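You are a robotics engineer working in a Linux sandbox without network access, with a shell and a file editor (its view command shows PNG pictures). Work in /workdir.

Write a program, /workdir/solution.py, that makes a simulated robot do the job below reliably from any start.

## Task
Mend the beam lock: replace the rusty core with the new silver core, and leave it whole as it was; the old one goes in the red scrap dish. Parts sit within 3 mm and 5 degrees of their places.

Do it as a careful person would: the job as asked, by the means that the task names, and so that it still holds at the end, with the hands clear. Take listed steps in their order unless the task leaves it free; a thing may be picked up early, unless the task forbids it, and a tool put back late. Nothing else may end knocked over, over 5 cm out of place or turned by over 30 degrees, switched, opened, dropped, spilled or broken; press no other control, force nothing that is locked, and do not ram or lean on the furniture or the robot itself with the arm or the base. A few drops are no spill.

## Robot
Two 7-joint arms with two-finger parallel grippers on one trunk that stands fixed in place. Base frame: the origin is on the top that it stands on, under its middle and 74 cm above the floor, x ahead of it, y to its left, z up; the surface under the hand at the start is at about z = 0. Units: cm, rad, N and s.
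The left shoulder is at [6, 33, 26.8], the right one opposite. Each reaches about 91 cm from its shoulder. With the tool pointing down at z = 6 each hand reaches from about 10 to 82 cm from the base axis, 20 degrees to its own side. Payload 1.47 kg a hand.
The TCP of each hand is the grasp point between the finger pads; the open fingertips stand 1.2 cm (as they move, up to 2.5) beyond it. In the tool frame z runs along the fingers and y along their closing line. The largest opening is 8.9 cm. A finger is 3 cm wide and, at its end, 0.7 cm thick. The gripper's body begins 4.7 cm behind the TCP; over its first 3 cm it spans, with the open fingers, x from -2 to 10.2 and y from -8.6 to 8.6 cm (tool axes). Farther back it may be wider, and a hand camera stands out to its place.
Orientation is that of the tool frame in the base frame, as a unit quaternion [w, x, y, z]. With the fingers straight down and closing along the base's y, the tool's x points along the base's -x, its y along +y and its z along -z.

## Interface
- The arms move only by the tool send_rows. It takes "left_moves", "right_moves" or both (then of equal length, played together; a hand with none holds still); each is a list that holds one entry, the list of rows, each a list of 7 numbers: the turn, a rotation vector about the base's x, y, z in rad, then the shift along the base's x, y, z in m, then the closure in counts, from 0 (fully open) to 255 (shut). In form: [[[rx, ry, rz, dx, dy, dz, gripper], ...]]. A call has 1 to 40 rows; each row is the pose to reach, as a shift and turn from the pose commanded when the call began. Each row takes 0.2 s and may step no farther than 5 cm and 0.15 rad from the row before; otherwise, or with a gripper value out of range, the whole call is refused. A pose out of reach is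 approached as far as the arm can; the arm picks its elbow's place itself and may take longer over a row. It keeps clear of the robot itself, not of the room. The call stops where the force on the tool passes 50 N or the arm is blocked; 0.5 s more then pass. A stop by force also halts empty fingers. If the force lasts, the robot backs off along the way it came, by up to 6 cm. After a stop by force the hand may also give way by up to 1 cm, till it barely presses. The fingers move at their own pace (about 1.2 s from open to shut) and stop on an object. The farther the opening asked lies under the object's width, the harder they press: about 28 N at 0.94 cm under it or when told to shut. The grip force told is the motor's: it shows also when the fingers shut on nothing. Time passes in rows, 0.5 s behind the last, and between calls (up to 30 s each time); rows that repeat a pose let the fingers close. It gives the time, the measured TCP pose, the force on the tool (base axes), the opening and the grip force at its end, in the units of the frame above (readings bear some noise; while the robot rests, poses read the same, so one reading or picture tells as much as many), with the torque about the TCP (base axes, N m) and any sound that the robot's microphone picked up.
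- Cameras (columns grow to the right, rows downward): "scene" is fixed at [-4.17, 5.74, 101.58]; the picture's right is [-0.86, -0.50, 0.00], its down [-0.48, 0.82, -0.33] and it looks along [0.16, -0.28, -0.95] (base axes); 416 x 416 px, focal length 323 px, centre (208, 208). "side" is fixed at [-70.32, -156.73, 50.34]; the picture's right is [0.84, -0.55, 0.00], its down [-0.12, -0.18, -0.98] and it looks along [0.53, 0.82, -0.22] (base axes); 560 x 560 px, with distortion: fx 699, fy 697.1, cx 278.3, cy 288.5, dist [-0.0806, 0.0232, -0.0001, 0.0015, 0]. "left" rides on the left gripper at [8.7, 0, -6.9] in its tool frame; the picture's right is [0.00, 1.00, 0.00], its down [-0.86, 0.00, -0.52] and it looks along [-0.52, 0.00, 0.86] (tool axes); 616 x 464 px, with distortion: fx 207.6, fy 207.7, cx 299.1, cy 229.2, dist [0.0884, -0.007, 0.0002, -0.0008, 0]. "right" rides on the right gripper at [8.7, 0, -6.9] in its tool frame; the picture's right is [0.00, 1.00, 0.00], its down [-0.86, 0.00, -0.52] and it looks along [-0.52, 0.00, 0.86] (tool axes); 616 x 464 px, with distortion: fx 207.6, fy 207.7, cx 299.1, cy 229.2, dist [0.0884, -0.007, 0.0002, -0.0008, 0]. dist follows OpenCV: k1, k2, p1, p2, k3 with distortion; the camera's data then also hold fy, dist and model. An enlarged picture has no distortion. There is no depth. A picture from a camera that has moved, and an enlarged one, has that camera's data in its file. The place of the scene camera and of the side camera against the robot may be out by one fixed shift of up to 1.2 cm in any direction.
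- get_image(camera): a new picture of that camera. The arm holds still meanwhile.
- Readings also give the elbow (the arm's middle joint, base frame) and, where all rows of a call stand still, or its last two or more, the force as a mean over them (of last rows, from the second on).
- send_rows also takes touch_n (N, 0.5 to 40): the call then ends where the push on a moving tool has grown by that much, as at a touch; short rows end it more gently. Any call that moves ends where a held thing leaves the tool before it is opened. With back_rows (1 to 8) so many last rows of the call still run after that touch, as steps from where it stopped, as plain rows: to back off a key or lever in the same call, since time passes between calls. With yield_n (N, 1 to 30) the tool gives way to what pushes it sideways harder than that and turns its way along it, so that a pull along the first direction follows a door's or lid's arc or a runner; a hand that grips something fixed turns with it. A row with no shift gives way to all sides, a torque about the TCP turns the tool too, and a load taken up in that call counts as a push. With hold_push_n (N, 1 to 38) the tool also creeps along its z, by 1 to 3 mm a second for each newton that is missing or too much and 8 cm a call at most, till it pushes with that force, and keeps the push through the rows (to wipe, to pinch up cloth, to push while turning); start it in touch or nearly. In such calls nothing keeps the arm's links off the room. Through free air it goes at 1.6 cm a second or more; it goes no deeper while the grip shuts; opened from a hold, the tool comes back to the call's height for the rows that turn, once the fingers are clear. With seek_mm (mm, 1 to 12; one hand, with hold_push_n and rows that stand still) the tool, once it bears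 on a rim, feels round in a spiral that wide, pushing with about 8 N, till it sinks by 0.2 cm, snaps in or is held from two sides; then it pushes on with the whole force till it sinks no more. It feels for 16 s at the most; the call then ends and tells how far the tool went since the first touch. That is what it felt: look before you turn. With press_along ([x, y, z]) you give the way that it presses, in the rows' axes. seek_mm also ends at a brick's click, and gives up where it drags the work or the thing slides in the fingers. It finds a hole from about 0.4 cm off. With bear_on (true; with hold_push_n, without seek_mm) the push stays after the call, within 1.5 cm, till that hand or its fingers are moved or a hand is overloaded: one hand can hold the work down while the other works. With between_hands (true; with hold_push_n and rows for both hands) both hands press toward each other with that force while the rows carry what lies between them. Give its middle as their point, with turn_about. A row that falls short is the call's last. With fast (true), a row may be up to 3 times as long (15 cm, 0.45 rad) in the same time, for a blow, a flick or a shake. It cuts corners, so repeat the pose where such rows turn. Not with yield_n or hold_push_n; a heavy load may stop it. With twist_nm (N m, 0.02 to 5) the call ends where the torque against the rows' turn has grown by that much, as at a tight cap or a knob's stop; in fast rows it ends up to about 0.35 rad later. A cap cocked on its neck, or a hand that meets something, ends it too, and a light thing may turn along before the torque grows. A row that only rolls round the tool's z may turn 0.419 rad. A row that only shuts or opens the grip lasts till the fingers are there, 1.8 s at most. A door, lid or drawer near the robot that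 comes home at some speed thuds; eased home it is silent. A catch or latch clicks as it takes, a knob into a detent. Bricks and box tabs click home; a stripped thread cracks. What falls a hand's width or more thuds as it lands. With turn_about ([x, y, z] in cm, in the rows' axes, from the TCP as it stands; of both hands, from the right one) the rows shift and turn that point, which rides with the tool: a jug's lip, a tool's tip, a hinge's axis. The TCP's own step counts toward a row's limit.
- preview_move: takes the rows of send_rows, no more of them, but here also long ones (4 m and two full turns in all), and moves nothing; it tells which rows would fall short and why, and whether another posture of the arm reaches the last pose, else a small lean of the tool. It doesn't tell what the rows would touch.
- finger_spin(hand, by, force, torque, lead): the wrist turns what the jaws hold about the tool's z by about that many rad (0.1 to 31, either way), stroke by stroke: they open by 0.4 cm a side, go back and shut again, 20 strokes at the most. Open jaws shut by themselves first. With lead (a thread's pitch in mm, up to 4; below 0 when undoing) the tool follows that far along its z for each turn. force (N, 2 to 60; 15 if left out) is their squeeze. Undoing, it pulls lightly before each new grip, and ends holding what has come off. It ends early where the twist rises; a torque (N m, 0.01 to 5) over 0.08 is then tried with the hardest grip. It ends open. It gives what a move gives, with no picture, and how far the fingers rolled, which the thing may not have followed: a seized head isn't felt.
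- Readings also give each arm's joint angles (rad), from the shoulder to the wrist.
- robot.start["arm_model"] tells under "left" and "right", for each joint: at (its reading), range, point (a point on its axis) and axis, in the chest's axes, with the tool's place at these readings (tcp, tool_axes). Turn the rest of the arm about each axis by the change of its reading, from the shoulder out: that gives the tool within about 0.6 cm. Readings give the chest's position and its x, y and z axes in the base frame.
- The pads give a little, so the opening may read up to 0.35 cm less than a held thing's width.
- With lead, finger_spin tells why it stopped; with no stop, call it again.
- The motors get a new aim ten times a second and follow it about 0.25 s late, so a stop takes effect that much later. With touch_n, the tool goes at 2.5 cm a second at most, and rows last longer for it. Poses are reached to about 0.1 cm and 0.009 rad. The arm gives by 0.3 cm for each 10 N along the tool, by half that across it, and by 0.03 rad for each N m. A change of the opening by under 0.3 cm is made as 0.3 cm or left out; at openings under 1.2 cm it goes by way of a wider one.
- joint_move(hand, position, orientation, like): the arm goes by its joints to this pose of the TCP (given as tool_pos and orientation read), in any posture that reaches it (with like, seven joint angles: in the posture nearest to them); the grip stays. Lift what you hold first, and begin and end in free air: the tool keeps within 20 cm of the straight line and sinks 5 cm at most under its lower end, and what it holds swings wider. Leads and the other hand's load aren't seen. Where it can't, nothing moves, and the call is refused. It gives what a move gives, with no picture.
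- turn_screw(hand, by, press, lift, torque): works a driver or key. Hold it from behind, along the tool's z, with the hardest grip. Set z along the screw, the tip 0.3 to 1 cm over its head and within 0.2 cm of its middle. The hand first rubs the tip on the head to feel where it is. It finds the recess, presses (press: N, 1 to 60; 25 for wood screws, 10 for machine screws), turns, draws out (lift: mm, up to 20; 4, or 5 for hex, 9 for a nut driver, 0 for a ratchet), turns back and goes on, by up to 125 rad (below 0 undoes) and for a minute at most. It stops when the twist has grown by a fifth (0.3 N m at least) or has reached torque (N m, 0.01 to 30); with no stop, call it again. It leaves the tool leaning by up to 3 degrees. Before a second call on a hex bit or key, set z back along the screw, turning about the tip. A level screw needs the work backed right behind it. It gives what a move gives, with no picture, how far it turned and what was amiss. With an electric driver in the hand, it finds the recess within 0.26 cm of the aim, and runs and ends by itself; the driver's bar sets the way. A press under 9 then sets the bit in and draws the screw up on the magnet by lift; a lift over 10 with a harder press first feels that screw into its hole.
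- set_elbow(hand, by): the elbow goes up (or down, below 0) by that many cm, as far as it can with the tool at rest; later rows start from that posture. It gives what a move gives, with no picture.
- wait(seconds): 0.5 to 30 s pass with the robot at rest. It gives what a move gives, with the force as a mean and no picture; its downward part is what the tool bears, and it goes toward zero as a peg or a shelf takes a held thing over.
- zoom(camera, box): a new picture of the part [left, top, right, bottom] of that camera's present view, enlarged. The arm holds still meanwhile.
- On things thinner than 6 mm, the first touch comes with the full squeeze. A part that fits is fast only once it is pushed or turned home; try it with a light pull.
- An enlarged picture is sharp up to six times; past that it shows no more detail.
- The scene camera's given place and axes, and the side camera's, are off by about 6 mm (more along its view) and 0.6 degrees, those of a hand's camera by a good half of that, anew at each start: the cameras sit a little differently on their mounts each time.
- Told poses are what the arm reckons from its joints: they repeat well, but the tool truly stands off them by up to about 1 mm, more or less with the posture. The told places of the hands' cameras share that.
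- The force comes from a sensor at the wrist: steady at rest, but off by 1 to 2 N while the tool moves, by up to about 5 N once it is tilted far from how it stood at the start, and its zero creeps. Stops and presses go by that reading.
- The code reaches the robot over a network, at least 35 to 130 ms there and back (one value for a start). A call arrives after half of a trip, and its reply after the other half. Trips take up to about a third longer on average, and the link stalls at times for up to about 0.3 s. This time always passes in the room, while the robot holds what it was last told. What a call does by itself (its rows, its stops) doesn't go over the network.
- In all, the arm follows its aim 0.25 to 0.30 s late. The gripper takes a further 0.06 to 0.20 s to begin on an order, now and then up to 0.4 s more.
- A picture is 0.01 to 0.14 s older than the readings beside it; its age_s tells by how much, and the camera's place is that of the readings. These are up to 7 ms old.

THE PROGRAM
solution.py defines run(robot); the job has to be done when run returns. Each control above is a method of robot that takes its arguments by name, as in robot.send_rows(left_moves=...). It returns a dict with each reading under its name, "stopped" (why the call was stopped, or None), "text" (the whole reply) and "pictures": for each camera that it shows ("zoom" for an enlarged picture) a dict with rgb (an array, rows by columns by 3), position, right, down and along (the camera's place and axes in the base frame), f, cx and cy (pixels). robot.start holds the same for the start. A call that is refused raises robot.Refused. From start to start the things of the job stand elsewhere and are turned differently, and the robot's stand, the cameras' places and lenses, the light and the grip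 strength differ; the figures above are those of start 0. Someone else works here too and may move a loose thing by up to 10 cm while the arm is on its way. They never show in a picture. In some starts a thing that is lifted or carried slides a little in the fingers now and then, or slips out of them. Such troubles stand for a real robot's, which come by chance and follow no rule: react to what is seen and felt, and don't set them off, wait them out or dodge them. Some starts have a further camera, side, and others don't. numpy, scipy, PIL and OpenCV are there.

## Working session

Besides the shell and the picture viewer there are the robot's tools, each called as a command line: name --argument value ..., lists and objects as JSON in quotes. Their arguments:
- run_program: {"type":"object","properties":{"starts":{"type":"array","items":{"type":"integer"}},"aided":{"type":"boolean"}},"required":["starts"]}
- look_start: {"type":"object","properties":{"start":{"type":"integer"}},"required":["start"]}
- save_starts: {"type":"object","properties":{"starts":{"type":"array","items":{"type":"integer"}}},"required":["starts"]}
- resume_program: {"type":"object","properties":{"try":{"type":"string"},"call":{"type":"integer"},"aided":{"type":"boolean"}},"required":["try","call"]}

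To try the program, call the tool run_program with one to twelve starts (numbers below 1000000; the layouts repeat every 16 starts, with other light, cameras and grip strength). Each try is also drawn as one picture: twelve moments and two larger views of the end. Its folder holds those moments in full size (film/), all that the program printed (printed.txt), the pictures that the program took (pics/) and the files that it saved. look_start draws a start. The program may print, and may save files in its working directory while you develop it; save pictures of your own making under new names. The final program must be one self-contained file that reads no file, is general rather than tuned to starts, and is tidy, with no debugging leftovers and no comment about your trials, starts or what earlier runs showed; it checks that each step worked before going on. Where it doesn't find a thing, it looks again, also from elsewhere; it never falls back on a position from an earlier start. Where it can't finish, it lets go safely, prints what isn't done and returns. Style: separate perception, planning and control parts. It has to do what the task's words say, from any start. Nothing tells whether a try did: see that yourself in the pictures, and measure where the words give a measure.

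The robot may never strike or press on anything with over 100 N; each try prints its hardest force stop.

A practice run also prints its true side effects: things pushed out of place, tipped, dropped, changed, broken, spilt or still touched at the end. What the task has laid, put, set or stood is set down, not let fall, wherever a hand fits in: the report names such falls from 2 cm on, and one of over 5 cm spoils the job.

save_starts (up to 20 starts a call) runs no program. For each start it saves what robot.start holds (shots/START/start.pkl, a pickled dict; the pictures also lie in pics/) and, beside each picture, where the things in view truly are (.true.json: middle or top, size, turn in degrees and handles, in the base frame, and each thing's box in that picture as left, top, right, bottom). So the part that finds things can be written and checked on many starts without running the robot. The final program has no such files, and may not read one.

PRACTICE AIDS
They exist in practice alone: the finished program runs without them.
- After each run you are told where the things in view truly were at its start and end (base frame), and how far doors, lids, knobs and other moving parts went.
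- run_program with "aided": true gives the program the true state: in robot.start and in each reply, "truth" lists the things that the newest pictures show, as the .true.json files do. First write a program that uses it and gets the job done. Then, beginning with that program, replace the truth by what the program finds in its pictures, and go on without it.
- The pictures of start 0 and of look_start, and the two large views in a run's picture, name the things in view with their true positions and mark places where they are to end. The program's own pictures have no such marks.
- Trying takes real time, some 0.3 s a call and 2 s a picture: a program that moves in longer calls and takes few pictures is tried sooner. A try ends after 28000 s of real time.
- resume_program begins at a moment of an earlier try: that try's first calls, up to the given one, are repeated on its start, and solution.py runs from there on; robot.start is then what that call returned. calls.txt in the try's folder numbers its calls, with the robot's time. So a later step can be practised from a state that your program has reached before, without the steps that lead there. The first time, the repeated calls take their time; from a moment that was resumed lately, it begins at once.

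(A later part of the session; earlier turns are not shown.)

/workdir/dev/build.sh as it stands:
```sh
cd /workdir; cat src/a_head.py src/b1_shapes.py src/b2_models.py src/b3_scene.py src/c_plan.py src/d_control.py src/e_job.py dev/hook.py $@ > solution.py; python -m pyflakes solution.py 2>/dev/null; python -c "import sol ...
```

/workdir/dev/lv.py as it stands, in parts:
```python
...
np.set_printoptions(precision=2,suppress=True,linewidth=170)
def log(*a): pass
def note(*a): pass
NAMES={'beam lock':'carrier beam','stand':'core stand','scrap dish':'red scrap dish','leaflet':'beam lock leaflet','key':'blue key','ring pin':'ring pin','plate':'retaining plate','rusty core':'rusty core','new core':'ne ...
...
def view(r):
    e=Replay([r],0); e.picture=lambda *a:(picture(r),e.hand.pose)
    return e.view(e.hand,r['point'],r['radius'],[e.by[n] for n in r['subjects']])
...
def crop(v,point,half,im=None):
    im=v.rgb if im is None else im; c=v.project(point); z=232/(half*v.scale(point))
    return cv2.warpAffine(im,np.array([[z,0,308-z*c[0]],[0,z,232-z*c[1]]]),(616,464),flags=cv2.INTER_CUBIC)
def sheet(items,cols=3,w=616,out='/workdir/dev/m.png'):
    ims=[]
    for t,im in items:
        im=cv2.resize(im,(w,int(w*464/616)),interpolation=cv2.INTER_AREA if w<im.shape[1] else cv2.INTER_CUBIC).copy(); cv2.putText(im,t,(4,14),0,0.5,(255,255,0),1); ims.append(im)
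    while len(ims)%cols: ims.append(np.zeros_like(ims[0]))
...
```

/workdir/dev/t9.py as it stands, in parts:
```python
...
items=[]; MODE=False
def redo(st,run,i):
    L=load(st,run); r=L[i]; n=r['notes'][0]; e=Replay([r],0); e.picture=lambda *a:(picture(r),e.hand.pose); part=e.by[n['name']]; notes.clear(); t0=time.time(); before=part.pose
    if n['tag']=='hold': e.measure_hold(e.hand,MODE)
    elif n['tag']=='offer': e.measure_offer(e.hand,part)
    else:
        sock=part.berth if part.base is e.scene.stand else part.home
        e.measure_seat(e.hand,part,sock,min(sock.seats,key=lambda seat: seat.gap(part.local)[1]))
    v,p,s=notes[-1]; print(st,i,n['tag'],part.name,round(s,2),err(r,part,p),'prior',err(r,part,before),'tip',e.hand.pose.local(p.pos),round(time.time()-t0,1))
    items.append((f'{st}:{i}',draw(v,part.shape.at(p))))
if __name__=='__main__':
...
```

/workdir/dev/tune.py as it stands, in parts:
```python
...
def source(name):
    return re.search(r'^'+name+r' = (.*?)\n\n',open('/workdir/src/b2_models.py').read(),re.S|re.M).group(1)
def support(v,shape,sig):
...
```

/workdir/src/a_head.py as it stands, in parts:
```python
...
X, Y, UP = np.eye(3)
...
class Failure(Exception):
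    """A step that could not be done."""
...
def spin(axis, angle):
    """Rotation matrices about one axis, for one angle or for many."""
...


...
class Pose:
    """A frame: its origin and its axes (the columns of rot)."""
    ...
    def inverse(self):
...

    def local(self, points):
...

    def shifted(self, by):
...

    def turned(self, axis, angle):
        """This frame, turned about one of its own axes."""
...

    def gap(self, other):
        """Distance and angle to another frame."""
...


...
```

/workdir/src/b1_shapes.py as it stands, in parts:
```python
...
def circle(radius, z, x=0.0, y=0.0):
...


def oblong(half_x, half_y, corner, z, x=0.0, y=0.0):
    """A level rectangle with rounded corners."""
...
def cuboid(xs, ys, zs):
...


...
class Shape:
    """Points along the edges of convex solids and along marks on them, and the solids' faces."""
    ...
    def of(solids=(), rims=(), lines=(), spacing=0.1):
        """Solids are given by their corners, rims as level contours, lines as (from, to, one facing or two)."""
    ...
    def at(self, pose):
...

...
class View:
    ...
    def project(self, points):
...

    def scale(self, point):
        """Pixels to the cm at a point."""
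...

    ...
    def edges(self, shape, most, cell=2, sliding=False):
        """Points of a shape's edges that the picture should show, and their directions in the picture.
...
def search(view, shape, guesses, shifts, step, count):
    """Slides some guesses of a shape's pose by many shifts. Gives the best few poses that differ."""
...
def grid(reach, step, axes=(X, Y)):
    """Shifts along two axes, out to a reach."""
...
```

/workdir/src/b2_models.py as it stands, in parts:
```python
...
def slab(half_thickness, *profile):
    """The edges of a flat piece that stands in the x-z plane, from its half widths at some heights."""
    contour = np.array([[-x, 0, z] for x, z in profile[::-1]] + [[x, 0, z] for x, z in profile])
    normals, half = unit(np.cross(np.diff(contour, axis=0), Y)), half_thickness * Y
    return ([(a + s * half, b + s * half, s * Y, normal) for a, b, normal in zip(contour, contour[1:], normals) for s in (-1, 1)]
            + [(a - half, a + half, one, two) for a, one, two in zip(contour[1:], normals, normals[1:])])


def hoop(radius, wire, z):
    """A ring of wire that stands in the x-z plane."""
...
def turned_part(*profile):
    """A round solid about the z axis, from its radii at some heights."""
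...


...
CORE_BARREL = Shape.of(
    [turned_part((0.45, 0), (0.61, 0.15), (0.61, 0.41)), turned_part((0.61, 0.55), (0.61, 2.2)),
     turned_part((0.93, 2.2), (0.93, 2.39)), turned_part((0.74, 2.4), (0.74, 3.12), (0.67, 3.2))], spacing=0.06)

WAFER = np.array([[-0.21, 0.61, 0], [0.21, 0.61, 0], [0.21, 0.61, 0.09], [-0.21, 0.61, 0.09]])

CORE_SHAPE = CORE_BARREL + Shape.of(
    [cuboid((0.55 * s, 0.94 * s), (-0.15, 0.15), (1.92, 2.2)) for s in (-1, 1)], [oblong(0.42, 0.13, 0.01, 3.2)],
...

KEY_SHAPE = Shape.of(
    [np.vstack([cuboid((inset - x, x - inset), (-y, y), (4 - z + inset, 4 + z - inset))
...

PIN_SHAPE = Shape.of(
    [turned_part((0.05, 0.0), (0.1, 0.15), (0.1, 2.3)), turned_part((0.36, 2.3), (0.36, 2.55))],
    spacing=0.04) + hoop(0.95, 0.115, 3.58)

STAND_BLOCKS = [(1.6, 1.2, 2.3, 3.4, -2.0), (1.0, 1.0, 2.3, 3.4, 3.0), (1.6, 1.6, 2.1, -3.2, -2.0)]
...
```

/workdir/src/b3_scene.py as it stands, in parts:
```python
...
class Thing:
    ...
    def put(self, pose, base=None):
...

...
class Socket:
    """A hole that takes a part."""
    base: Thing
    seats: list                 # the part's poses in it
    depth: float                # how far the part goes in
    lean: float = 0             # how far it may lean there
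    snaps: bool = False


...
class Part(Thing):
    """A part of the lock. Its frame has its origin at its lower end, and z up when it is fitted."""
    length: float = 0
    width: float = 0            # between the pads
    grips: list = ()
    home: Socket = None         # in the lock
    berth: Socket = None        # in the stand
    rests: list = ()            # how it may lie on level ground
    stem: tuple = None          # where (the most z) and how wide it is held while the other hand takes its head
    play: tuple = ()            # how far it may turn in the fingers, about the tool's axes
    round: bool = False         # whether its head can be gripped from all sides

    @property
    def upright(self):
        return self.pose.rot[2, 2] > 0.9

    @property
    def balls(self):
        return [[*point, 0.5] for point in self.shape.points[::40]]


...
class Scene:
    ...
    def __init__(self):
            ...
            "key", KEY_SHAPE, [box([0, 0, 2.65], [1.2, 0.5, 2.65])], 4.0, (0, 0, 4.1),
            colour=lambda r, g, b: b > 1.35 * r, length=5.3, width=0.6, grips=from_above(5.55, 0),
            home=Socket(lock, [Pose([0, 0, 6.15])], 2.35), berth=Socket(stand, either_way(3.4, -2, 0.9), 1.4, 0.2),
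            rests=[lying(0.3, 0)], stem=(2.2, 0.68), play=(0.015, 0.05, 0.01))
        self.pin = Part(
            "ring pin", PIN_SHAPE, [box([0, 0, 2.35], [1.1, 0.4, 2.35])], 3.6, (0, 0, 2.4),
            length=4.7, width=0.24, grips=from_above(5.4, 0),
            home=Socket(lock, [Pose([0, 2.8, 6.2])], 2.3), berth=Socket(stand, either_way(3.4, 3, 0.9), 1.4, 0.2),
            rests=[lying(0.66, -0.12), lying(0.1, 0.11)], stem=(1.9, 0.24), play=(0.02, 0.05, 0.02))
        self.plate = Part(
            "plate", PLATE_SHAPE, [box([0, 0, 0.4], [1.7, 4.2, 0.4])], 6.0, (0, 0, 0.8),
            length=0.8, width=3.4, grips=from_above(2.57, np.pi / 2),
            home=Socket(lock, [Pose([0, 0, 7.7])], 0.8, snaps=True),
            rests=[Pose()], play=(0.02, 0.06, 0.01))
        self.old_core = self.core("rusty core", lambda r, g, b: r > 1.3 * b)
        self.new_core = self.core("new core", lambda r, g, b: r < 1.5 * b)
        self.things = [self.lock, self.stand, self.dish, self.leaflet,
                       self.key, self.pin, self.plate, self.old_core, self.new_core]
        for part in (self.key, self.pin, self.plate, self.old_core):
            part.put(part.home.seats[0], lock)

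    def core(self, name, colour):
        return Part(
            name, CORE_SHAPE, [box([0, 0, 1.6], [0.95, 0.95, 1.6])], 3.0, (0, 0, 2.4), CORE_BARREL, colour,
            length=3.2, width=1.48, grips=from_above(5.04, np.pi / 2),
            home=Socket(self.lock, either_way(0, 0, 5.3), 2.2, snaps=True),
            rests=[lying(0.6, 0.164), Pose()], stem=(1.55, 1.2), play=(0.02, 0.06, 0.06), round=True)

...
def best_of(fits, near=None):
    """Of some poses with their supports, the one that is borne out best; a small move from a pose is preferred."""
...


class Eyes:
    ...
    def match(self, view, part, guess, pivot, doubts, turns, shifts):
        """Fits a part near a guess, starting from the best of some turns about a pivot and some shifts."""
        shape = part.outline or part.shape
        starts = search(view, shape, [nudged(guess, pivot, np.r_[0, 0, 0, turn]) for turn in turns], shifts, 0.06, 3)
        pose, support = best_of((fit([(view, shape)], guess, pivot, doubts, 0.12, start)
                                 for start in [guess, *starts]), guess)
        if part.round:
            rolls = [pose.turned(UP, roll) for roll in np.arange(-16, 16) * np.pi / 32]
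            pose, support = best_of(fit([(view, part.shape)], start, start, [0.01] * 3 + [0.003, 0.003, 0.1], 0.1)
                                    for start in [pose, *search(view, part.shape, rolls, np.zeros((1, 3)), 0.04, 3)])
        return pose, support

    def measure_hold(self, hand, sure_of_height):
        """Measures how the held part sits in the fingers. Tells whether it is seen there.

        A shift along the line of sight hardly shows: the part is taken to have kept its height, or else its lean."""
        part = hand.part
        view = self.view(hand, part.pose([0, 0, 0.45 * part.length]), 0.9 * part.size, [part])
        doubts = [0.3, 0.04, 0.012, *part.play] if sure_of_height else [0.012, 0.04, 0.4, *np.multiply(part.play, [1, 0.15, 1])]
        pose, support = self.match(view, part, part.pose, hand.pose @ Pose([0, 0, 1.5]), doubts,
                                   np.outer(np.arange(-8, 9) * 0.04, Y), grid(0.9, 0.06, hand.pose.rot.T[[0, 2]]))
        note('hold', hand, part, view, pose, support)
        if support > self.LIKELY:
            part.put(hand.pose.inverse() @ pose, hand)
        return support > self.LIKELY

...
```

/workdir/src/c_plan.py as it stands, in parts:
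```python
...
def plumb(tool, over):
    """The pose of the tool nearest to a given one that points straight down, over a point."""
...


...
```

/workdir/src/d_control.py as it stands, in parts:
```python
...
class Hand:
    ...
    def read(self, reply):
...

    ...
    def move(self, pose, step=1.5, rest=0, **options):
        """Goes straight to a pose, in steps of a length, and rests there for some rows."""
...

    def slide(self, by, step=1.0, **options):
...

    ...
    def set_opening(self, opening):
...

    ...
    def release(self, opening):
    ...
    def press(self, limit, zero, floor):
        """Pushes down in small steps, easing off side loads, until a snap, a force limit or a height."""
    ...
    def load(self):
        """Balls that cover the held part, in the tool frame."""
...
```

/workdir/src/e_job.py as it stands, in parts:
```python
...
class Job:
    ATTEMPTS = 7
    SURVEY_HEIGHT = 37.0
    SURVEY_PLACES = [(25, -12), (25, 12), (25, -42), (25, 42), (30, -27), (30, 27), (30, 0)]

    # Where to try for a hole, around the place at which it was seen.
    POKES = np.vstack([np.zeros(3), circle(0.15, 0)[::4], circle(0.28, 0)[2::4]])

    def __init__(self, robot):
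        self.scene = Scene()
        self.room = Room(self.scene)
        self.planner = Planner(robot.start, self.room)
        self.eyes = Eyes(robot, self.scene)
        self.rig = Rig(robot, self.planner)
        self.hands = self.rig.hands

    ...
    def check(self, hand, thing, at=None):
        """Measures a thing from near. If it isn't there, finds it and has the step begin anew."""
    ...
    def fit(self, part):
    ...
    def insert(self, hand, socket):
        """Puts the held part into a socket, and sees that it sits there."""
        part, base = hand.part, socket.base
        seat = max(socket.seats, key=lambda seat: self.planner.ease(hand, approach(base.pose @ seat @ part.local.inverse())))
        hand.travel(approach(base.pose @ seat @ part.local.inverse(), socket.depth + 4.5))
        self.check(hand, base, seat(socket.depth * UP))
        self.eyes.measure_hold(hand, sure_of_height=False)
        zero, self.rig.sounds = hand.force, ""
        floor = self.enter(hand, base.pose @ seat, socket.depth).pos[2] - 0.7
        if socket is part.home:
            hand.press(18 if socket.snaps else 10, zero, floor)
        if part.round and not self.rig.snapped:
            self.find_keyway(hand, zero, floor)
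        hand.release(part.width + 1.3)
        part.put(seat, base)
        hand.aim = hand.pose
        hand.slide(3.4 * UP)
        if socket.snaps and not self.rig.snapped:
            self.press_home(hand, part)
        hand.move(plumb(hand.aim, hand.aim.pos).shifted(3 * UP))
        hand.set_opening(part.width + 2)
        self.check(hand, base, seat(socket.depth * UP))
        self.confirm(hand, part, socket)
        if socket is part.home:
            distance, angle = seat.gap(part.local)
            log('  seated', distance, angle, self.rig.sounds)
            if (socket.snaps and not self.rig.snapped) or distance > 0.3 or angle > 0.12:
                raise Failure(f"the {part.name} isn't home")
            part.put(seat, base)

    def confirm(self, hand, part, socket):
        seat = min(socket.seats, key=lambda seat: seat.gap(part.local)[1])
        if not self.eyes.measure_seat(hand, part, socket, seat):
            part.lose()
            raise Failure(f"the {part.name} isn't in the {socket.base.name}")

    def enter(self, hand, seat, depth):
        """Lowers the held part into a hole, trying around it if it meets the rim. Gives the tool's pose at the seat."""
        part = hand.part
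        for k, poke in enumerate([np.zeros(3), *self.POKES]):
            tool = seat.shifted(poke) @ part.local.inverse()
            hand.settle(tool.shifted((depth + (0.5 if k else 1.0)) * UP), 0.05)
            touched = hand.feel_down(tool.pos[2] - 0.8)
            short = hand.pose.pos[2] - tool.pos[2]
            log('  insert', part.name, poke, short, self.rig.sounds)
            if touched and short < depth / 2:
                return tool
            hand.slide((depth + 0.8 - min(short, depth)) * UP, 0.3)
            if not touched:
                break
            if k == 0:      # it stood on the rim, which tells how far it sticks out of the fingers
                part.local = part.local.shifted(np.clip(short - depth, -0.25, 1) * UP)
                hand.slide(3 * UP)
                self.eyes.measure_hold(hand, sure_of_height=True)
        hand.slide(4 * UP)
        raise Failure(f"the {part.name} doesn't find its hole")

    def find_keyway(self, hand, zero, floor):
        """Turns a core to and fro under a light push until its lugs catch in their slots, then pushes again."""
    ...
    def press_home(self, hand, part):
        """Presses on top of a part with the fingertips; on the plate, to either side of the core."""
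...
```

View /workdir/dev/m.png

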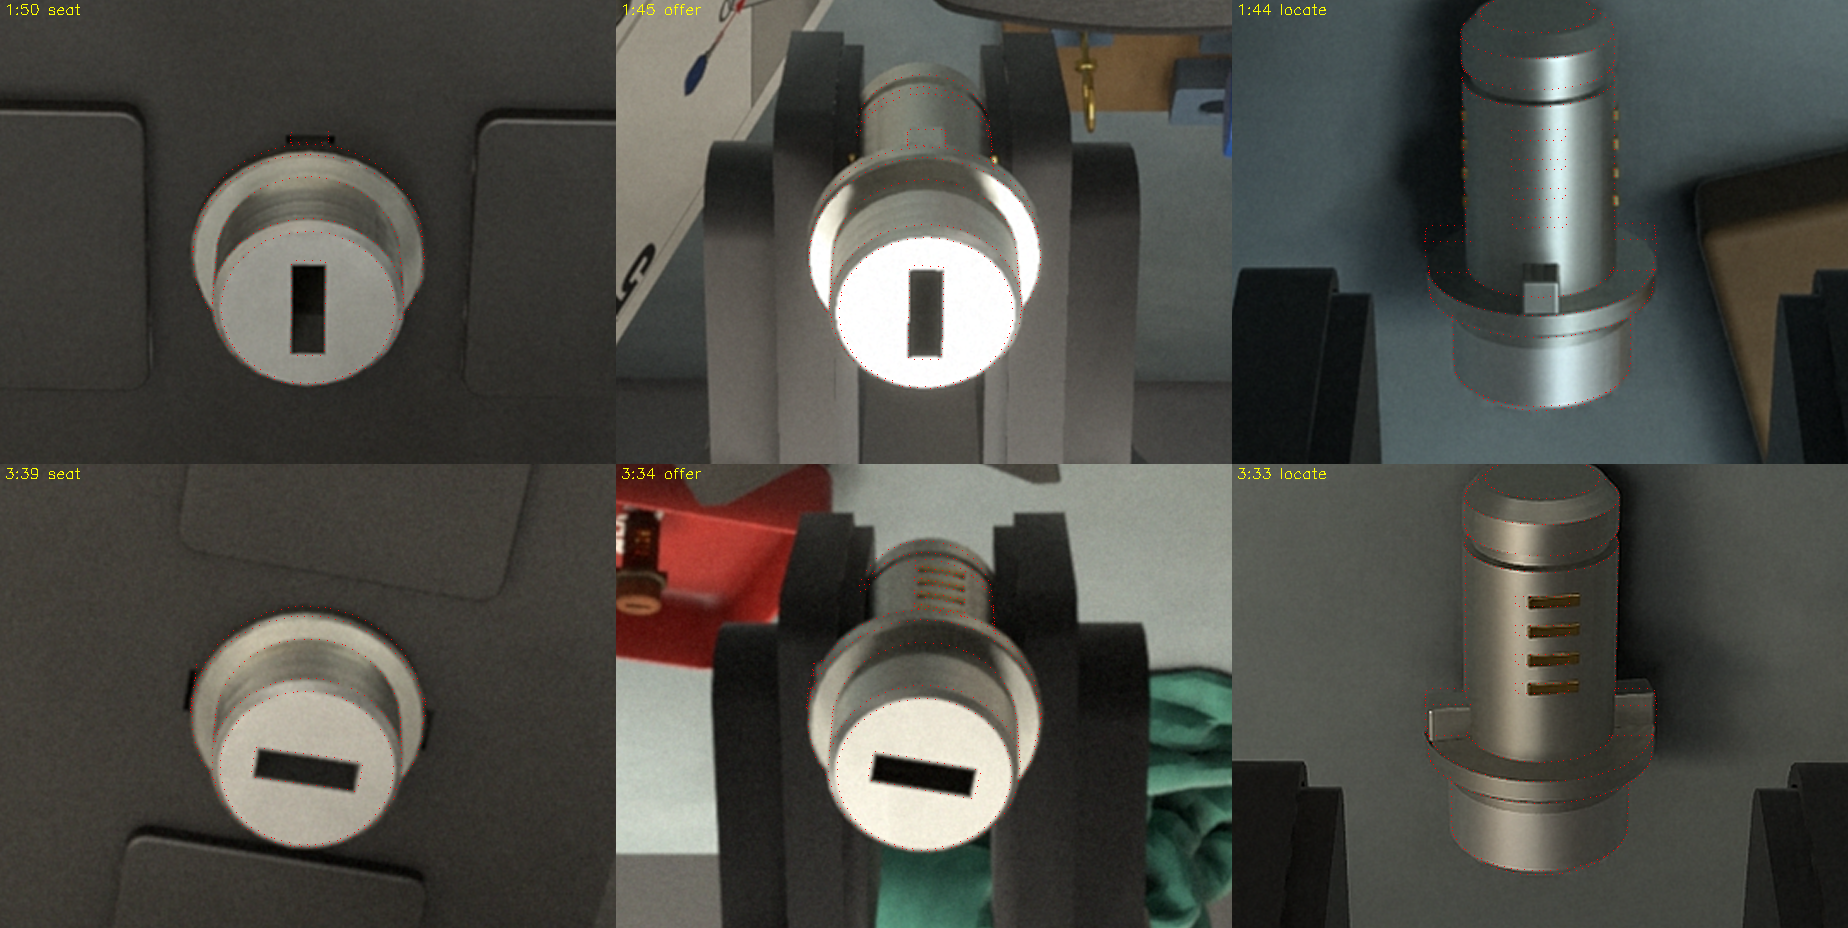

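```bash
cd /workdir; python - <<'E'
import re
p='src/b2_models.py'; s=open(p).read()
s=s.replace('''    return ([(a + s * half, b + s * half, s * Y, normal) for a, b, normal in zip(contour, contour[1:], normals) for s in (-1, 1)]
            + [(a - half, a + half, one, two) for a, one, two in zip(contour[1:], normals, normals[1:])])
''','''    return ([(a + s * half, b + s * half, s * Y, normal) for a, b, normal in zip(contour, contour[1:], normals) for s in (-1, 1)]
            + [(a - half, a + half, one, two) for a, one, two in zip(contour[1:], normals, normals[1:]) if a[2] < 0.3])
''')
s=s.replace('''    [turned_part((0.45, 0), (0.61, 0.15), (0.61, 0.41)), turned_part((0.61, 0.55), (0.61, 2.2)),
     turned_part((0.93, 2.2), (0.93, 2.39)), turned_part((0.74, 2.4), (0.74, 3.12), (0.67, 3.2))], spacing=0.06)''','''    [turned_part((0.45, 0), (0.61, 0.15), (0.61, 0.41)), turned_part((0.61, 0.55), (0.61, 2.2)),
     turned_part((0.95, 2.2), (0.95, 2.4)), turned_part((0.755, 2.4), (0.755, 3.12), (0.68, 3.2))], spacing=0.06)''')
s=s.replace('''PIN_SHAPE = Shape.of(
    [turned_part((0.05, 0.0), (0.1, 0.15), (0.1, 2.3)), turned_part((0.36, 2.3), (0.36, 2.55))],
    spacing=0.04) + hoop(0.95, 0.115, 3.58)
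''','''PIN_SHAFT = Shape.of([turned_part((0.06, 0.0), (0.11, 0.12), (0.11, 2.3)), turned_part((0.36, 2.3), (0.36, 2.55))],
                     spacing=0.03)
PIN_SHAPE = PIN_SHAFT + hoop(0.95, 0.115, 3.58)

# Seen from the plane of its ring, the pin shows only the ring's outer side.
PIN_EDGE_ON = PIN_SHAFT + Shape.of(
    [turned_part(*[(0.95 + 0.115 * np.cos(over), 0.115 * np.sin(over)) for over in np.arange(-3, 4) * np.pi / 6])],
    spacing=0.03).at(Pose([0, 0, 3.58], spin(X, np.pi / 2)))
''')
open(p,'w').write(s)
p='src/b3_scene.py'; s=open(p).read()
s=s.replace('''    round: bool = False         # whether''','''    in_grip: Shape = None       # seen from a hand that is set to take its head, where that differs
    round: bool = False         # whether''')
s=s.replace("stem=(1.9, 0.24), play=(0.02, 0.05, 0.02))","stem=(1.9, 0.24), play=(0.02, 0.05, 0.02), in_grip=PIN_EDGE_ON)")
s=s.replace("play=(0.02, 0.06, 0.06), round=True)","play=(0.02, 0.06, 0.06), in_grip=CORE_BARREL, round=True)")
s=s.replace('''        shape = part.outline or part.shape
        starts = search(view, shape, [nudged''','''        shape = part.in_grip or part.shape
        starts = search(view, shape, [nudged''')
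open(p,'w').write(s)
E
cd dev; cat > t10.py <<'E'
"""redo all hold/seat/offer measures of some runs: python t10.py NAME-PART TAG run run ..."""
import t9
from t9 import *
import re
name,tag=sys.argv[1:3]
for run in map(int,sys.argv[3:]):
    for d in sorted(glob.glob('/workdir/runs/%03d_start*'%run)):
        st=int(d.split('start')[1]); L=load(st,run); lines=open(d+'/log.txt').read().split('\n')
        for i,r in enumerate(L):
            if r['notes'] and re.search(tag,r['notes'][0]['tag']) and name in r['notes'][0]['name'] and NAMES[r['notes'][0]['name']] in r['truth']:
                t9.MODE=not(L[i-1]['notes'] and L[i-1]['notes'][0]['tag']=='locate' and r['notes'][0]['tag']=='hold')
                print('H' if t9.MODE else '-',run,end=' '); redo(st,run,i)
if items: sheet(items[-9:],3,520)
E
sed -i 's/draw(v,part.shape.at(p))/draw(v,(part.in_grip or part.shape).at(p))/' t9.py
python t10.py pin 'hold|seat' 21 22 23;python t10.py key 'hold|seat' 21 22 23; python t10.py core 'hold|seat|offer' 21 22 23
```

```text
- 21 2 19 hold ring pin 0.76 [-0.07  0.11  0.12] yaw -0.5 tilt 0.4/0 prior [-0.07  0.1  -0.04] yaw -0.2 tilt 0.2/0 tip [ 0.03 -0.01  5.04] 0.5
H 21 2 20 hold ring pin 0.64 [ 0.02 -0.01  0.02] yaw -0.5 tilt 4.5/7 prior [ 0.07 -0.3   0.01] yaw -0.4 tilt 0.1/7 tip [-0.16  0.01  5.2 ] 0.5
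H 21 2 22 seat ring pin 0.4 [ 0.14 -0.9   0.03] yaw 0.0 tilt 1.1/11 prior [ 0.09 -0.88  0.01] yaw -1.2 tilt 0.0/11 tip [-0.41 -0.07 11.53] 0.8
- 22 3 27 hold ring pin 0.75 [-0.12  0.05  0.2 ] yaw 0.4 tilt 0.3/0 prior [-0.11  0.03  0.04] yaw 0.2 tilt 0.1/0 tip [0.01 0.01 5.04] 0.5
- 22 6 23 hold ring pin 0.8 [-0.1   0.    0.04] yaw 0.0 tilt 1.2/0 prior [-0.12  0.04  0.03] yaw 0.1 tilt 0.1/0 tip [-0.04  0.01  5.19] 0.4
- 23 1 32 hold ring pin 0.75 [ 0.03 -0.03  0.06] yaw -0.1 tilt 0.5/0 prior [ 0.01 -0.03  0.01] yaw -0.2 tilt 0.0/0 tip [-0.   -0.    5.35] 0.5
H 23 1 34 seat ring pin 0.85 [-0.01 -0.03  0.01] yaw -0.5 tilt 5.3/5 prior [ 0.08 -0.14  0.02] yaw -0.3 tilt 0.0/5 tip [-0.1   0.05 11.83] 0.8
H 23 1 57 seat ring pin 0.82 [-0.04 -0.02  0.03] yaw -0.4 tilt 5.1/5 prior [-0.04 -0.04  0.02] yaw -0.4 tilt 5.3/5 tip [ 0.29 -0.22 11.35] 0.8
H 23 1 58 hold ring pin 0.7 [-0.08 -0.03  0.03] yaw -0.2 tilt 4.1/4 prior [-0.06 -0.07  0.03] yaw -0.1 tilt 4.5/4 tip [ 0.22 -0.01  5.38] 0.5
- 23 1 60 hold ring pin 0.71 [-0.05  0.3  -0.09] yaw -0.3 tilt 0.8/1 prior [-0.06  0.29 -0.  ] yaw 0.3 tilt 0.3/1 tip [ 0.04 -0.01  5.45] 0.5
H 23 1 61 hold ring pin 0.73 [-0.02  0.22  0.  ] yaw -0.3 tilt 2.4/1 prior [-0.02  0.27  0.01] yaw 0.2 tilt 0.4/1 tip [ 0.18 -0.01  5.38] 0.5
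H 23 1 63 seat ring pin 0.86 [-0.01 -0.    0.01] yaw -0.2 tilt 0.0/0 prior [-0.01 -0.01 -0.05] yaw -0.7 tilt 0.0/0 tip [-0.31  0.05 11.88] 0.2
- 23 3 21 hold ring pin 0.78 [0.   0.06 0.03] yaw -0.8 tilt 0.3/0 prior [-0.01  0.07 -0.04] yaw -0.5 tilt 0.0/0 tip [-0.01  0.    5.33] 0.5
H 23 3 23 seat ring pin 0.84 [ 0.05 -0.01 -0.02] yaw 0.5 tilt 6.9/7 prior [-0.05  0.17  0.03] yaw 0.8 tilt 0.0/7 tip [ 0.03 -0.05 11.84] 0.8
H 23 3 46 seat ring pin 0.76 [-0.05 -0.05  0.  ] yaw 0.6 tilt 6.4/7 prior [-0.05 -0.08 -0.  ] yaw 0.4 tilt 6.5/7 tip [-0.22  0.51 11.35] 0.8
H 23 3 47 hold ring pin 0.82 [ 0.01  0.09 -0.04] yaw 1.4 tilt 3.3/4 prior [-0.04 -0.01 -0.03] yaw 0.2 tilt 3.6/4 tip [-0.34 -0.01  5.37] 0.4
- 23 3 49 hold ring pin 0.84 [ 0.02 -0.05 -0.06] yaw -0.2 tilt 0.5/1 prior [ 0.01 -0.03 -0.08] yaw -0.4 tilt 0.1/1 tip [-0.36  0.    5.35] 0.5
H 23 3 51 seat ring pin 0.81 [0.03 0.03 0.03] yaw 0.1 tilt 0.5/0 prior [ 0.03  0.04 -0.01] yaw 0.6 tilt 0.0/0 tip [ 0.05  0.07 11.73] 0.2
- 21 2 14 hold key 0.55 [-0.05  0.05  0.03] yaw -0.5 tilt 1.0/1 prior [-0.05  0.05 -0.06] yaw 0.5 tilt 0.3/1 tip [-0.    0.03  5.46] 0.5
H 21 2 16 seat key 0.64 [-0.03  0.07 -0.02] yaw -1.2 tilt 6.1/6 prior [-0.01  0.29 -0.  ] yaw -0.4 tilt 0.0/6 tip [ 0.24  0.16 11.94] 0.7
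- 22 3 15 hold key 0.62 [-0.01 -0.1   0.18] yaw -0.1 tilt 0.8/0 prior [-0.01 -0.08  0.05] yaw 0.1 tilt 0.3/0 tip [-0.01 -0.    5.42] 0.5
- 22 6 13 hold key 0.55 [-0.    0.01 -0.02] yaw -0.5 tilt 0.5/0 prior [-0.01  0.02  0.06] yaw 0.2 tilt 0.1/0 tip [-0.01  0.01  5.63] 0.5
- 23 1 27 hold key 0.52 [-0.06 -0.08 -0.04] yaw -0.7 tilt 0.5/0 prior [-0.06 -0.08  0.05] yaw -0.4 tilt 0.1/0 tip [-0.02  0.01  5.64] 0.5
H 23 1 29 seat key 0.65 [-0.04  0.05  0.07] yaw -0.3 tilt 4.4/5 prior [-0.2  -0.05  0.03] yaw -0.2 tilt 0.0/5 tip [-0.03 -0.03 11.96] 0.7
H 23 1 65 seat key 0.61 [-0.04 -0.01  0.09] yaw 0.0 tilt 9.7/9 prior [-0.12 -0.13  0.07] yaw -0.8 tilt 4.4/9 tip [-0.25 -0.52 11.51] 0.7
H 23 1 66 hold key 0.58 [-0.01 -0.05  0.03] yaw -0.9 tilt 6.4/6 prior [ 0.   -0.05  0.04] yaw -0.0 tilt 7.4/6 tip [-0.49  0.    5.48] 0.5
- 23 1 68 hold key 0.55 [-0.02 -0.14  0.08] yaw -0.4 tilt 0.3/2 prior [-0.03 -0.14  0.06] yaw -0.6 tilt 0.2/2 tip [-0.7   0.01  5.43] 0.5
H 23 1 70 seat key 0.64 [0.05 0.09 0.21] yaw -0.2 tilt 0.9/3 prior [0.05 0.1  0.01] yaw -0.7 tilt 0.0/3 tip [ 0.32  0.08 11.7 ] 0.2
- 23 3 16 hold key 0.59 [ 0.01 -0.02  0.06] yaw 0.8 tilt 0.7/0 prior [-0.02 -0.02  0.  ] yaw -0.2 tilt 0.3/0 tip [0.03 0.02 5.49] 0.5
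H 23 3 18 seat key 0.63 [-0.05  0.1   0.08] yaw 0.1 tilt 3.2/2 prior [-0.04  0.22  0.06] yaw 0.6 tilt 0.0/2 tip [ 0.02 -0.01 11.85] 0.8
H 23 3 53 seat key 0.62 [0.05 0.1  0.03] yaw -0.3 tilt 5.7/5 prior [ 0.2  -0.06  0.05] yaw -0.9 tilt 3.2/5 tip [ 0.22  0.24 11.55] 0.7
H 23 3 54 hold key 0.61 [-0.08 -0.02 -0.  ] yaw 0.4 tilt 0.9/0 prior [-0.06  0.06 -0.  ] yaw -0.1 tilt 0.4/0 tip [-0.03  0.    5.52] 0.5
- 23 3 56 hold key 0.57 [-0.    0.04  0.02] yaw 0.6 tilt 0.4/1 prior [-0.02  0.04  0.02] yaw 0.6 tilt 0.2/1 tip [-0.03  0.    5.52] 0.5
H 23 3 58 seat key 0.65 [-0.04  0.02  0.15] yaw 0.4 tilt 1.7/1 prior [-0.03 -0.05  0.03] yaw 0.5 tilt 0.0/1 tip [ 0.01  0.07 11.91] 0.3
H 21 2 32 offer new core 0.72 [0.03 0.08 0.06] yaw -0.5 tilt 41.6/42 prior [ 0.05 -0.06  0.14] yaw 9.1 tilt 40.2/42 tip [ 0.08 -0.03 10.01] 0.9
- 21 2 34 hold new core 0.58 [-0.08  0.01 -0.18] yaw -0.5 tilt 0.9/2 prior [-0.06  0.02  0.01] yaw -10.7 tilt 0.2/2 tip [-0.05  0.    5.23] 1.0
H 21 2 36 seat new core 0.73 [-0.03  0.05 -0.03] yaw -1.6 tilt 0.3/0 prior [-0.06  0.04 -0.08] yaw -0.4 tilt 0.0/0 tip [ 0.32 -0.14 11.45] 0.7
H 23 1 45 offer new core 0.58 [-0.01  0.13 -0.01] yaw -0.9 tilt 40.2/39 prior [-0.02  0.22  0.03] yaw -90.0 tilt 40.0/39 tip [ 0.05 -0.02  9.98] 0.9
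H 23 1 46 hold new core 0.69 [-0.01 -0.15 -0.  ] yaw -0.9 tilt 38.9/39 prior [-0.02 -0.09  0.02] yaw -0.8 tilt 41.7/39 tip [ 0.15 -0.02  5.02] 1.0
- 23 1 48 hold new core 0.68 [-0.03 -0.09  0.12] yaw -0.8 tilt 0.4/0 prior [-0.02 -0.08  0.11] yaw -0.9 tilt 0.3/0 tip [ 0.15 -0.    5.01] 1.0
H 23 1 50 seat new core 0.7 [ 0.03 -0.02  0.07] yaw 1.6 tilt 0.1/0 prior [0.03 0.01 0.  ] yaw -0.9 tilt 0.0/0 tip [-0.09  0.   11.46] 0.7
H 23 3 34 offer new core 0.72 [-0.02  0.1  -0.03] yaw 0.3 tilt 40.4/41 prior [ 0.   -0.12 -0.06] yaw 7.1 tilt 40.4/41 tip [0.16 0.03 9.89] 0.9
H 23 3 35 hold new core 0.64 [0.   0.42 0.06] yaw 1.0 tilt 41.0/41 prior [-0.04  0.37  0.12] yaw -2.7 tilt 41.6/41 tip [0.09 0.08 5.04] 1.0
- 23 3 37 hold new core 0.6 [-0.27 -0.1   0.38] yaw -88.7 tilt 0.6/1 prior [-0.27 -0.09  0.36] yaw 0.4 tilt 0.1/1 tip [0.1  0.06 5.03] 1.0
H 23 3 39 seat new core 0.74 [-0.06 -0.01  0.07] yaw 1.3 tilt 0.7/0 prior [-0.02  0.02 -0.03] yaw -0.4 tilt 0.0/0 tip [-0.09 -0.02 11.71] 0.7
```

```bash
cd /workdir; python - <<'E'
p='src/b2_models.py'; s=open(p).read()
a=s.index('CORE_SHAPE = '); b=s.index('KEY_SHAPE = ')
s=s[:a]+'''CORE_SLOT = Shape.of(rims=[oblong(0.41, 0.135, 0.01, 3.2)], spacing=0.04)

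CORE_SHAPE = CORE_BARREL + CORE_SLOT + Shape.of(
    [cuboid((0.55 * s, 0.95 * s), (-0.14, 0.14), (1.92, 2.2)) for s in (-1, 1)],
    lines=[(*WAFER[[k - 1, k]] * [1, s, 1] + z * UP, s * Y)
           for s in (-1, 1) for z in (0.745, 0.995, 1.245, 1.495) for k in range(4)], spacing=0.06)

'''+s[b:]
open(p,'w').write(s)
p='src/b3_scene.py'; s=open(p).read()
a=s.index('        if part.round:\n            rolls'); b=s.index('    def measure_hold')
s=s[:a]+'''        if part.round:      # only its slot tells how a core is turned
            rolls = [pose.turned(UP, roll) for roll in np.arange(-16, 16) * np.pi / 32]
            slot = best_of((fit([(view, CORE_SLOT)], start, start @ Pose(part.length * UP), [0.1, 0.1, 0.01, 0, 0, 0.1], 0.08)
                            for start in search(view, CORE_SLOT, rolls, grid(0.16, 0.04, pose.rot.T[:2]), 0.04, 3)))
            log('   slot', slot[1])
            if slot[1] > self.LIKELY:
                pose = Pose(pose.pos, slot[0].rot)
        return pose, support

'''+s[b:]
s=s.replace("    snaps: bool = False\n","").replace(", snaps=True","")
open(p,'w').write(s)
p='src/e_job.py'; s=open(p).read()
s=s.replace('''    # Where to try for a hole, around the place at which it was seen.
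    POKES = np.vstack([np.zeros(3), circle(0.15, 0)[::4], circle(0.28, 0)[2::4]])
''','''    # Where to try for a hole, along the tool's x and y; along x the camera is less sure of the part's place.
    POKES = 0.14 * np.array([[0, 0], [0, 0], [1, 0], [-1, 0], [2, 0], [-2, 0], [0.5, 1], [-0.5, -1], [0.5, -1], [-0.5, 1],
                             [3, 0], [-3, 0], [1.5, 1], [-1.5, -1], [1.5, -1], [-1.5, 1], [0, 2], [0, -2]])
''')
s=s.replace('''        for k, poke in enumerate([np.zeros(3), *self.POKES]):
            tool = seat.shifted(poke) @ part.local.inverse()
''','''        for k, poke in enumerate(self.POKES):
            tool = seat @ part.local.inverse() @ Pose([*poke, 0])
''')
a=s.index("        if socket is part.home:\n            hand.press(18"); b=s.index("    def confirm")
s=s[:a]+'''        snaps = socket is part.home
        if snaps:
            hand.press(18, zero, floor)
        if part.round and not self.rig.snapped:
            self.find_keyway(hand, zero, floor)
        hand.release(part.width + 1.3)
        part.put(seat, base)
        hand.aim = hand.pose
        hand.slide(3.4 * UP)
        if snaps and not self.rig.snapped:
            self.press_home(hand, part)
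        hand.move(plumb(hand.aim, hand.aim.pos).shifted(3 * UP))
        hand.set_opening(part.width + 2)
        self.check(hand, base, seat(socket.depth * UP))
        self.confirm(hand, part, socket)
        if snaps:
            distance, angle = seat.gap(part.local)
            log('  seated', distance, angle, self.rig.sounds)
            if not self.rig.snapped or distance > 0.4 or angle > 0.15:
                raise Failure(f"the {part.name} isn't home")
            part.put(seat, base)

'''+s[b:]
open(p,'w').write(s)
E
cd dev; sed -i 's/^def log(\*a): pass/def log(*a):\n    if "slot" in a[0]: print(round(a[1],2),end=" ")/' lv.py; python t10.py core 'hold|seat|offer' 21 22 23
```

```text
H 21 0.55 2 32 offer new core 0.72 [0.03 0.08 0.06] yaw -1.9 tilt 41.6/42 prior [ 0.05 -0.06  0.14] yaw 9.1 tilt 40.2/42 tip [ 0.08 -0.03 10.01] 0.5
- 21 0.87 2 34 hold new core 0.56 [-0.08  0.   -0.18] yaw -1.2 tilt 0.9/2 prior [-0.06  0.02  0.01] yaw -10.7 tilt 0.2/2 tip [-0.05  0.    5.23] 0.6
H 21 0.61 2 36 seat new core 0.74 [-0.03  0.05 -0.03] yaw -1.8 tilt 0.4/0 prior [-0.06  0.04 -0.08] yaw -0.4 tilt 0.0/0 tip [ 0.32 -0.14 11.45] 0.3
H 23 0.76 1 45 offer new core 0.58 [-0.01  0.13 -0.01] yaw -1.6 tilt 40.2/39 prior [-0.02  0.22  0.03] yaw -90.0 tilt 40.0/39 tip [ 0.05 -0.02  9.98] 0.5
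H 23 0.64 1 46 hold new core 0.69 [-0.01 -0.15 -0.01] yaw -1.9 tilt 38.9/39 prior [-0.02 -0.09  0.02] yaw -0.8 tilt 41.7/39 tip [ 0.15 -0.02  5.02] 0.6
- 23 0.75 1 48 hold new core 0.68 [-0.03 -0.09  0.12] yaw -1.0 tilt 0.4/0 prior [-0.02 -0.08  0.11] yaw -0.9 tilt 0.3/0 tip [ 0.15 -0.    5.01] 0.5
H 23 0.71 1 50 seat new core 0.7 [ 0.03 -0.02  0.07] yaw -1.4 tilt 0.1/0 prior [0.03 0.01 0.  ] yaw -0.9 tilt 0.0/0 tip [-0.09  0.   11.46] 0.3
H 23 0.51 3 34 offer new core 0.72 [-0.02  0.1  -0.03] yaw -0.5 tilt 40.4/41 prior [ 0.   -0.12 -0.06] yaw 7.1 tilt 40.4/41 tip [0.16 0.02 9.89] 0.5
H 23 0.54 3 35 hold new core 0.65 [0.   0.42 0.06] yaw -0.4 tilt 41.0/41 prior [-0.04  0.37  0.12] yaw -2.7 tilt 41.6/41 tip [0.1  0.08 5.04] 0.5
- 23 0.54 3 37 hold new core 0.62 [-0.27 -0.1   0.38] yaw -2.2 tilt 0.5/1 prior [-0.27 -0.09  0.36] yaw 0.4 tilt 0.1/1 tip [0.1  0.06 5.03] 0.6
H 23 0.63 3 39 seat new core 0.74 [-0.06 -0.01  0.07] yaw -1.3 tilt 0.7/0 prior [-0.02  0.02 -0.03] yaw -0.4 tilt 0.0/0 tip [-0.09 -0.02 11.71] 0.3
```

```bash
cd /workdir/dev; cat > z1.py <<'E'
from lv import *
items=[]
def best(r): return max((n for n in r['notes'] if n['pose'] is not None),key=lambda n:n['support'])
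for run,st,i in ((23,1,46),(23,1,48),(23,1,50),(23,3,35),(23,3,37),(21,2,34)):
    L=load(st,run)
    r=L[i]; v=view(r); n=best(r); p=Pose(*n['pose'])
    c=p([0,0,3.2]); z=232/(.6*v.scale(c)); im=crop(v,c,.6).copy()
    im=np.clip((im/255.)**0.6*255,0,255).astype(np.uint8)
    for x in (v.project(v.edges(CORE_SLOT.at(p),3000,2)[0])-v.project(c))*z+[308,232]:
        if 0<x[0]<615 and 0<x[1]<463: cv2.circle(im,(int(round(x[0])),int(round(x[1]))),1,(255,0,0),-1)
    items.append((f'{st}:{i} {n["tag"]} {v.scale(c):.0f}',im))
sheet(items,3,520)
E
python z1.py
```

```text
(no output)
```

View /workdir/dev/m.png

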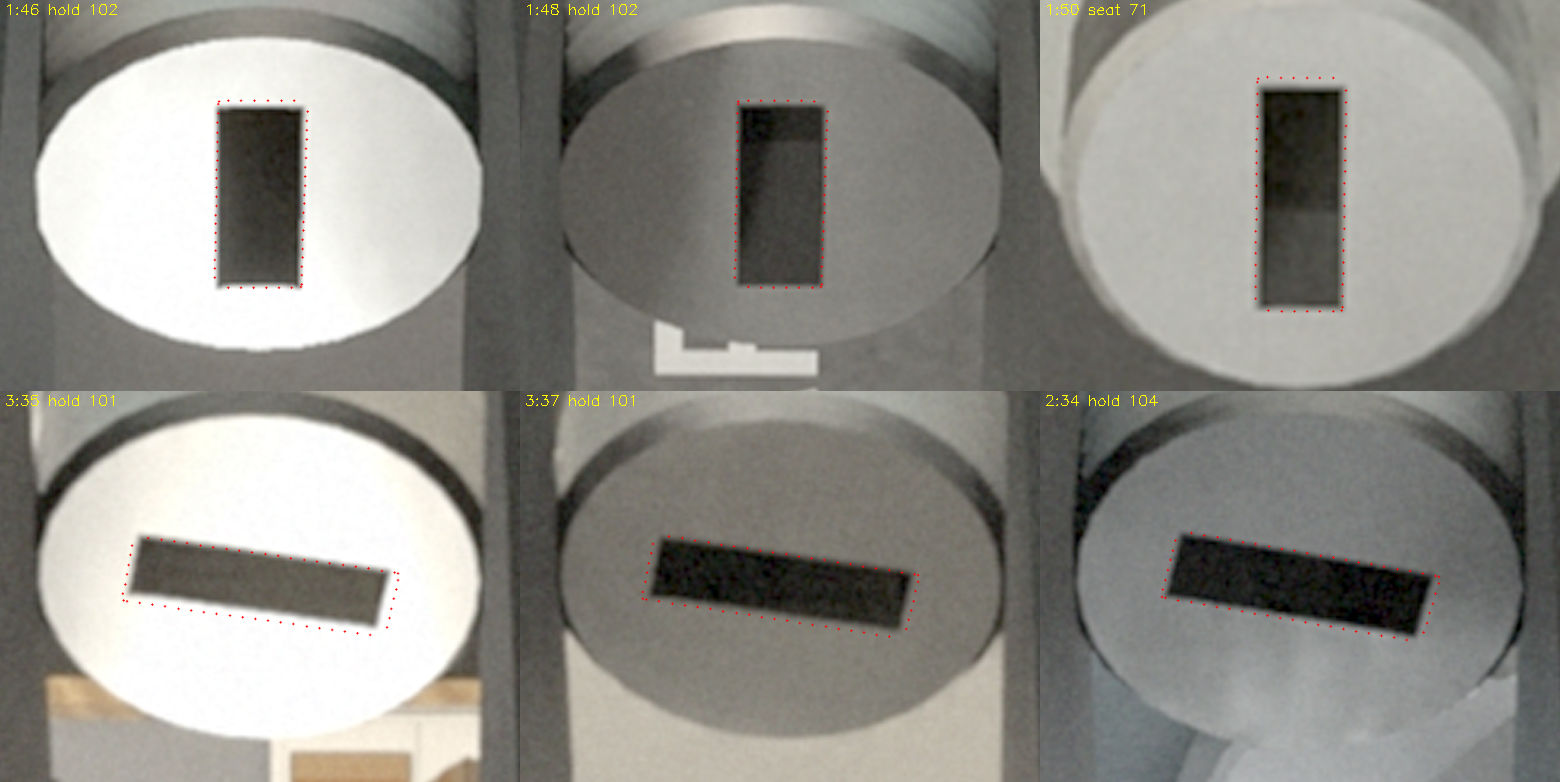

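```bash
cd /workdir; sed -i 's/oblong(0.41, 0.135, 0.01, 3.2)/oblong(0.39, 0.121, 0.005, 3.2)/' src/b2_models.py; cd dev; python t10.py core 'hold|seat|offer' 21 22 23 | cut -c1-90; cd ..; sh dev/build.sh
```

```text
H 21 0.94 2 32 offer new core 0.72 [0.03 0.08 0.06] yaw -0.1 tilt 41.6/42 prior [ 0.05 -0.
- 21 0.81 2 34 hold new core 0.56 [-0.08  0.   -0.18] yaw -0.7 tilt 0.9/2 prior [-0.06  0.
H 21 0.97 2 36 seat new core 0.74 [-0.03  0.05 -0.03] yaw -0.1 tilt 0.4/0 prior [-0.06  0.
H 23 0.96 1 45 offer new core 0.58 [-0.01  0.13 -0.01] yaw -0.7 tilt 40.2/39 prior [-0.02 
H 23 0.98 1 46 hold new core 0.69 [-0.01 -0.15 -0.01] yaw -0.3 tilt 38.9/39 prior [-0.02 -
- 23 0.91 1 48 hold new core 0.68 [-0.03 -0.09  0.12] yaw -0.2 tilt 0.4/0 prior [-0.02 -0.
H 23 0.99 1 50 seat new core 0.7 [ 0.03 -0.02  0.07] yaw -0.3 tilt 0.1/0 prior [0.03 0.01 
H 23 0.86 3 34 offer new core 0.72 [-0.02  0.1  -0.03] yaw -0.3 tilt 40.4/41 prior [ 0.   
H 23 0.86 3 35 hold new core 0.65 [0.   0.42 0.06] yaw -0.3 tilt 41.0/41 prior [-0.04  0.3
- 23 0.91 3 37 hold new core 0.62 [-0.27 -0.1   0.38] yaw 0.3 tilt 0.5/1 prior [-0.27 -0.0
H 23 0.97 3 39 seat new core 0.74 [-0.06 -0.01  0.07] yaw 0.3 tilt 0.7/0 prior [-0.02  0.0
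```

```bash
cd /workdir; python - <<'E'
p='src/b3_scene.py'; s=open(p).read()
a=s.index('            slot = best_of('); b=s.index('    def measure_hold')
s=s[:a]+'''            slot, clear = best_of(
                fit([(view, CORE_SLOT)], start, start @ Pose(part.length * UP), [0.1, 0.1, 0.01, 0, 0, 0.1], 0.08)
                for start in [pose, *search(view, CORE_SLOT, rolls, grid(0.16, 0.04, pose.rot.T[:2]), 0.04, 3)])
            return Pose(pose.pos, slot.rot), min(support, clear)
        return pose, support

'''+s[b:]
open(p,'w').write(s)
E
sh dev/build.sh; cd dev; python t10.py core 'offer' 23 | cut -c1-90
```

```text
H 23 1 45 offer new core 0.58 [-0.01  0.13 -0.01] yaw -0.7 tilt 40.2/39 prior [-0.02  0.22
H 23 3 34 offer new core 0.72 [-0.02  0.1  -0.03] yaw -0.3 tilt 40.4/41 prior [ 0.   -0.12
```

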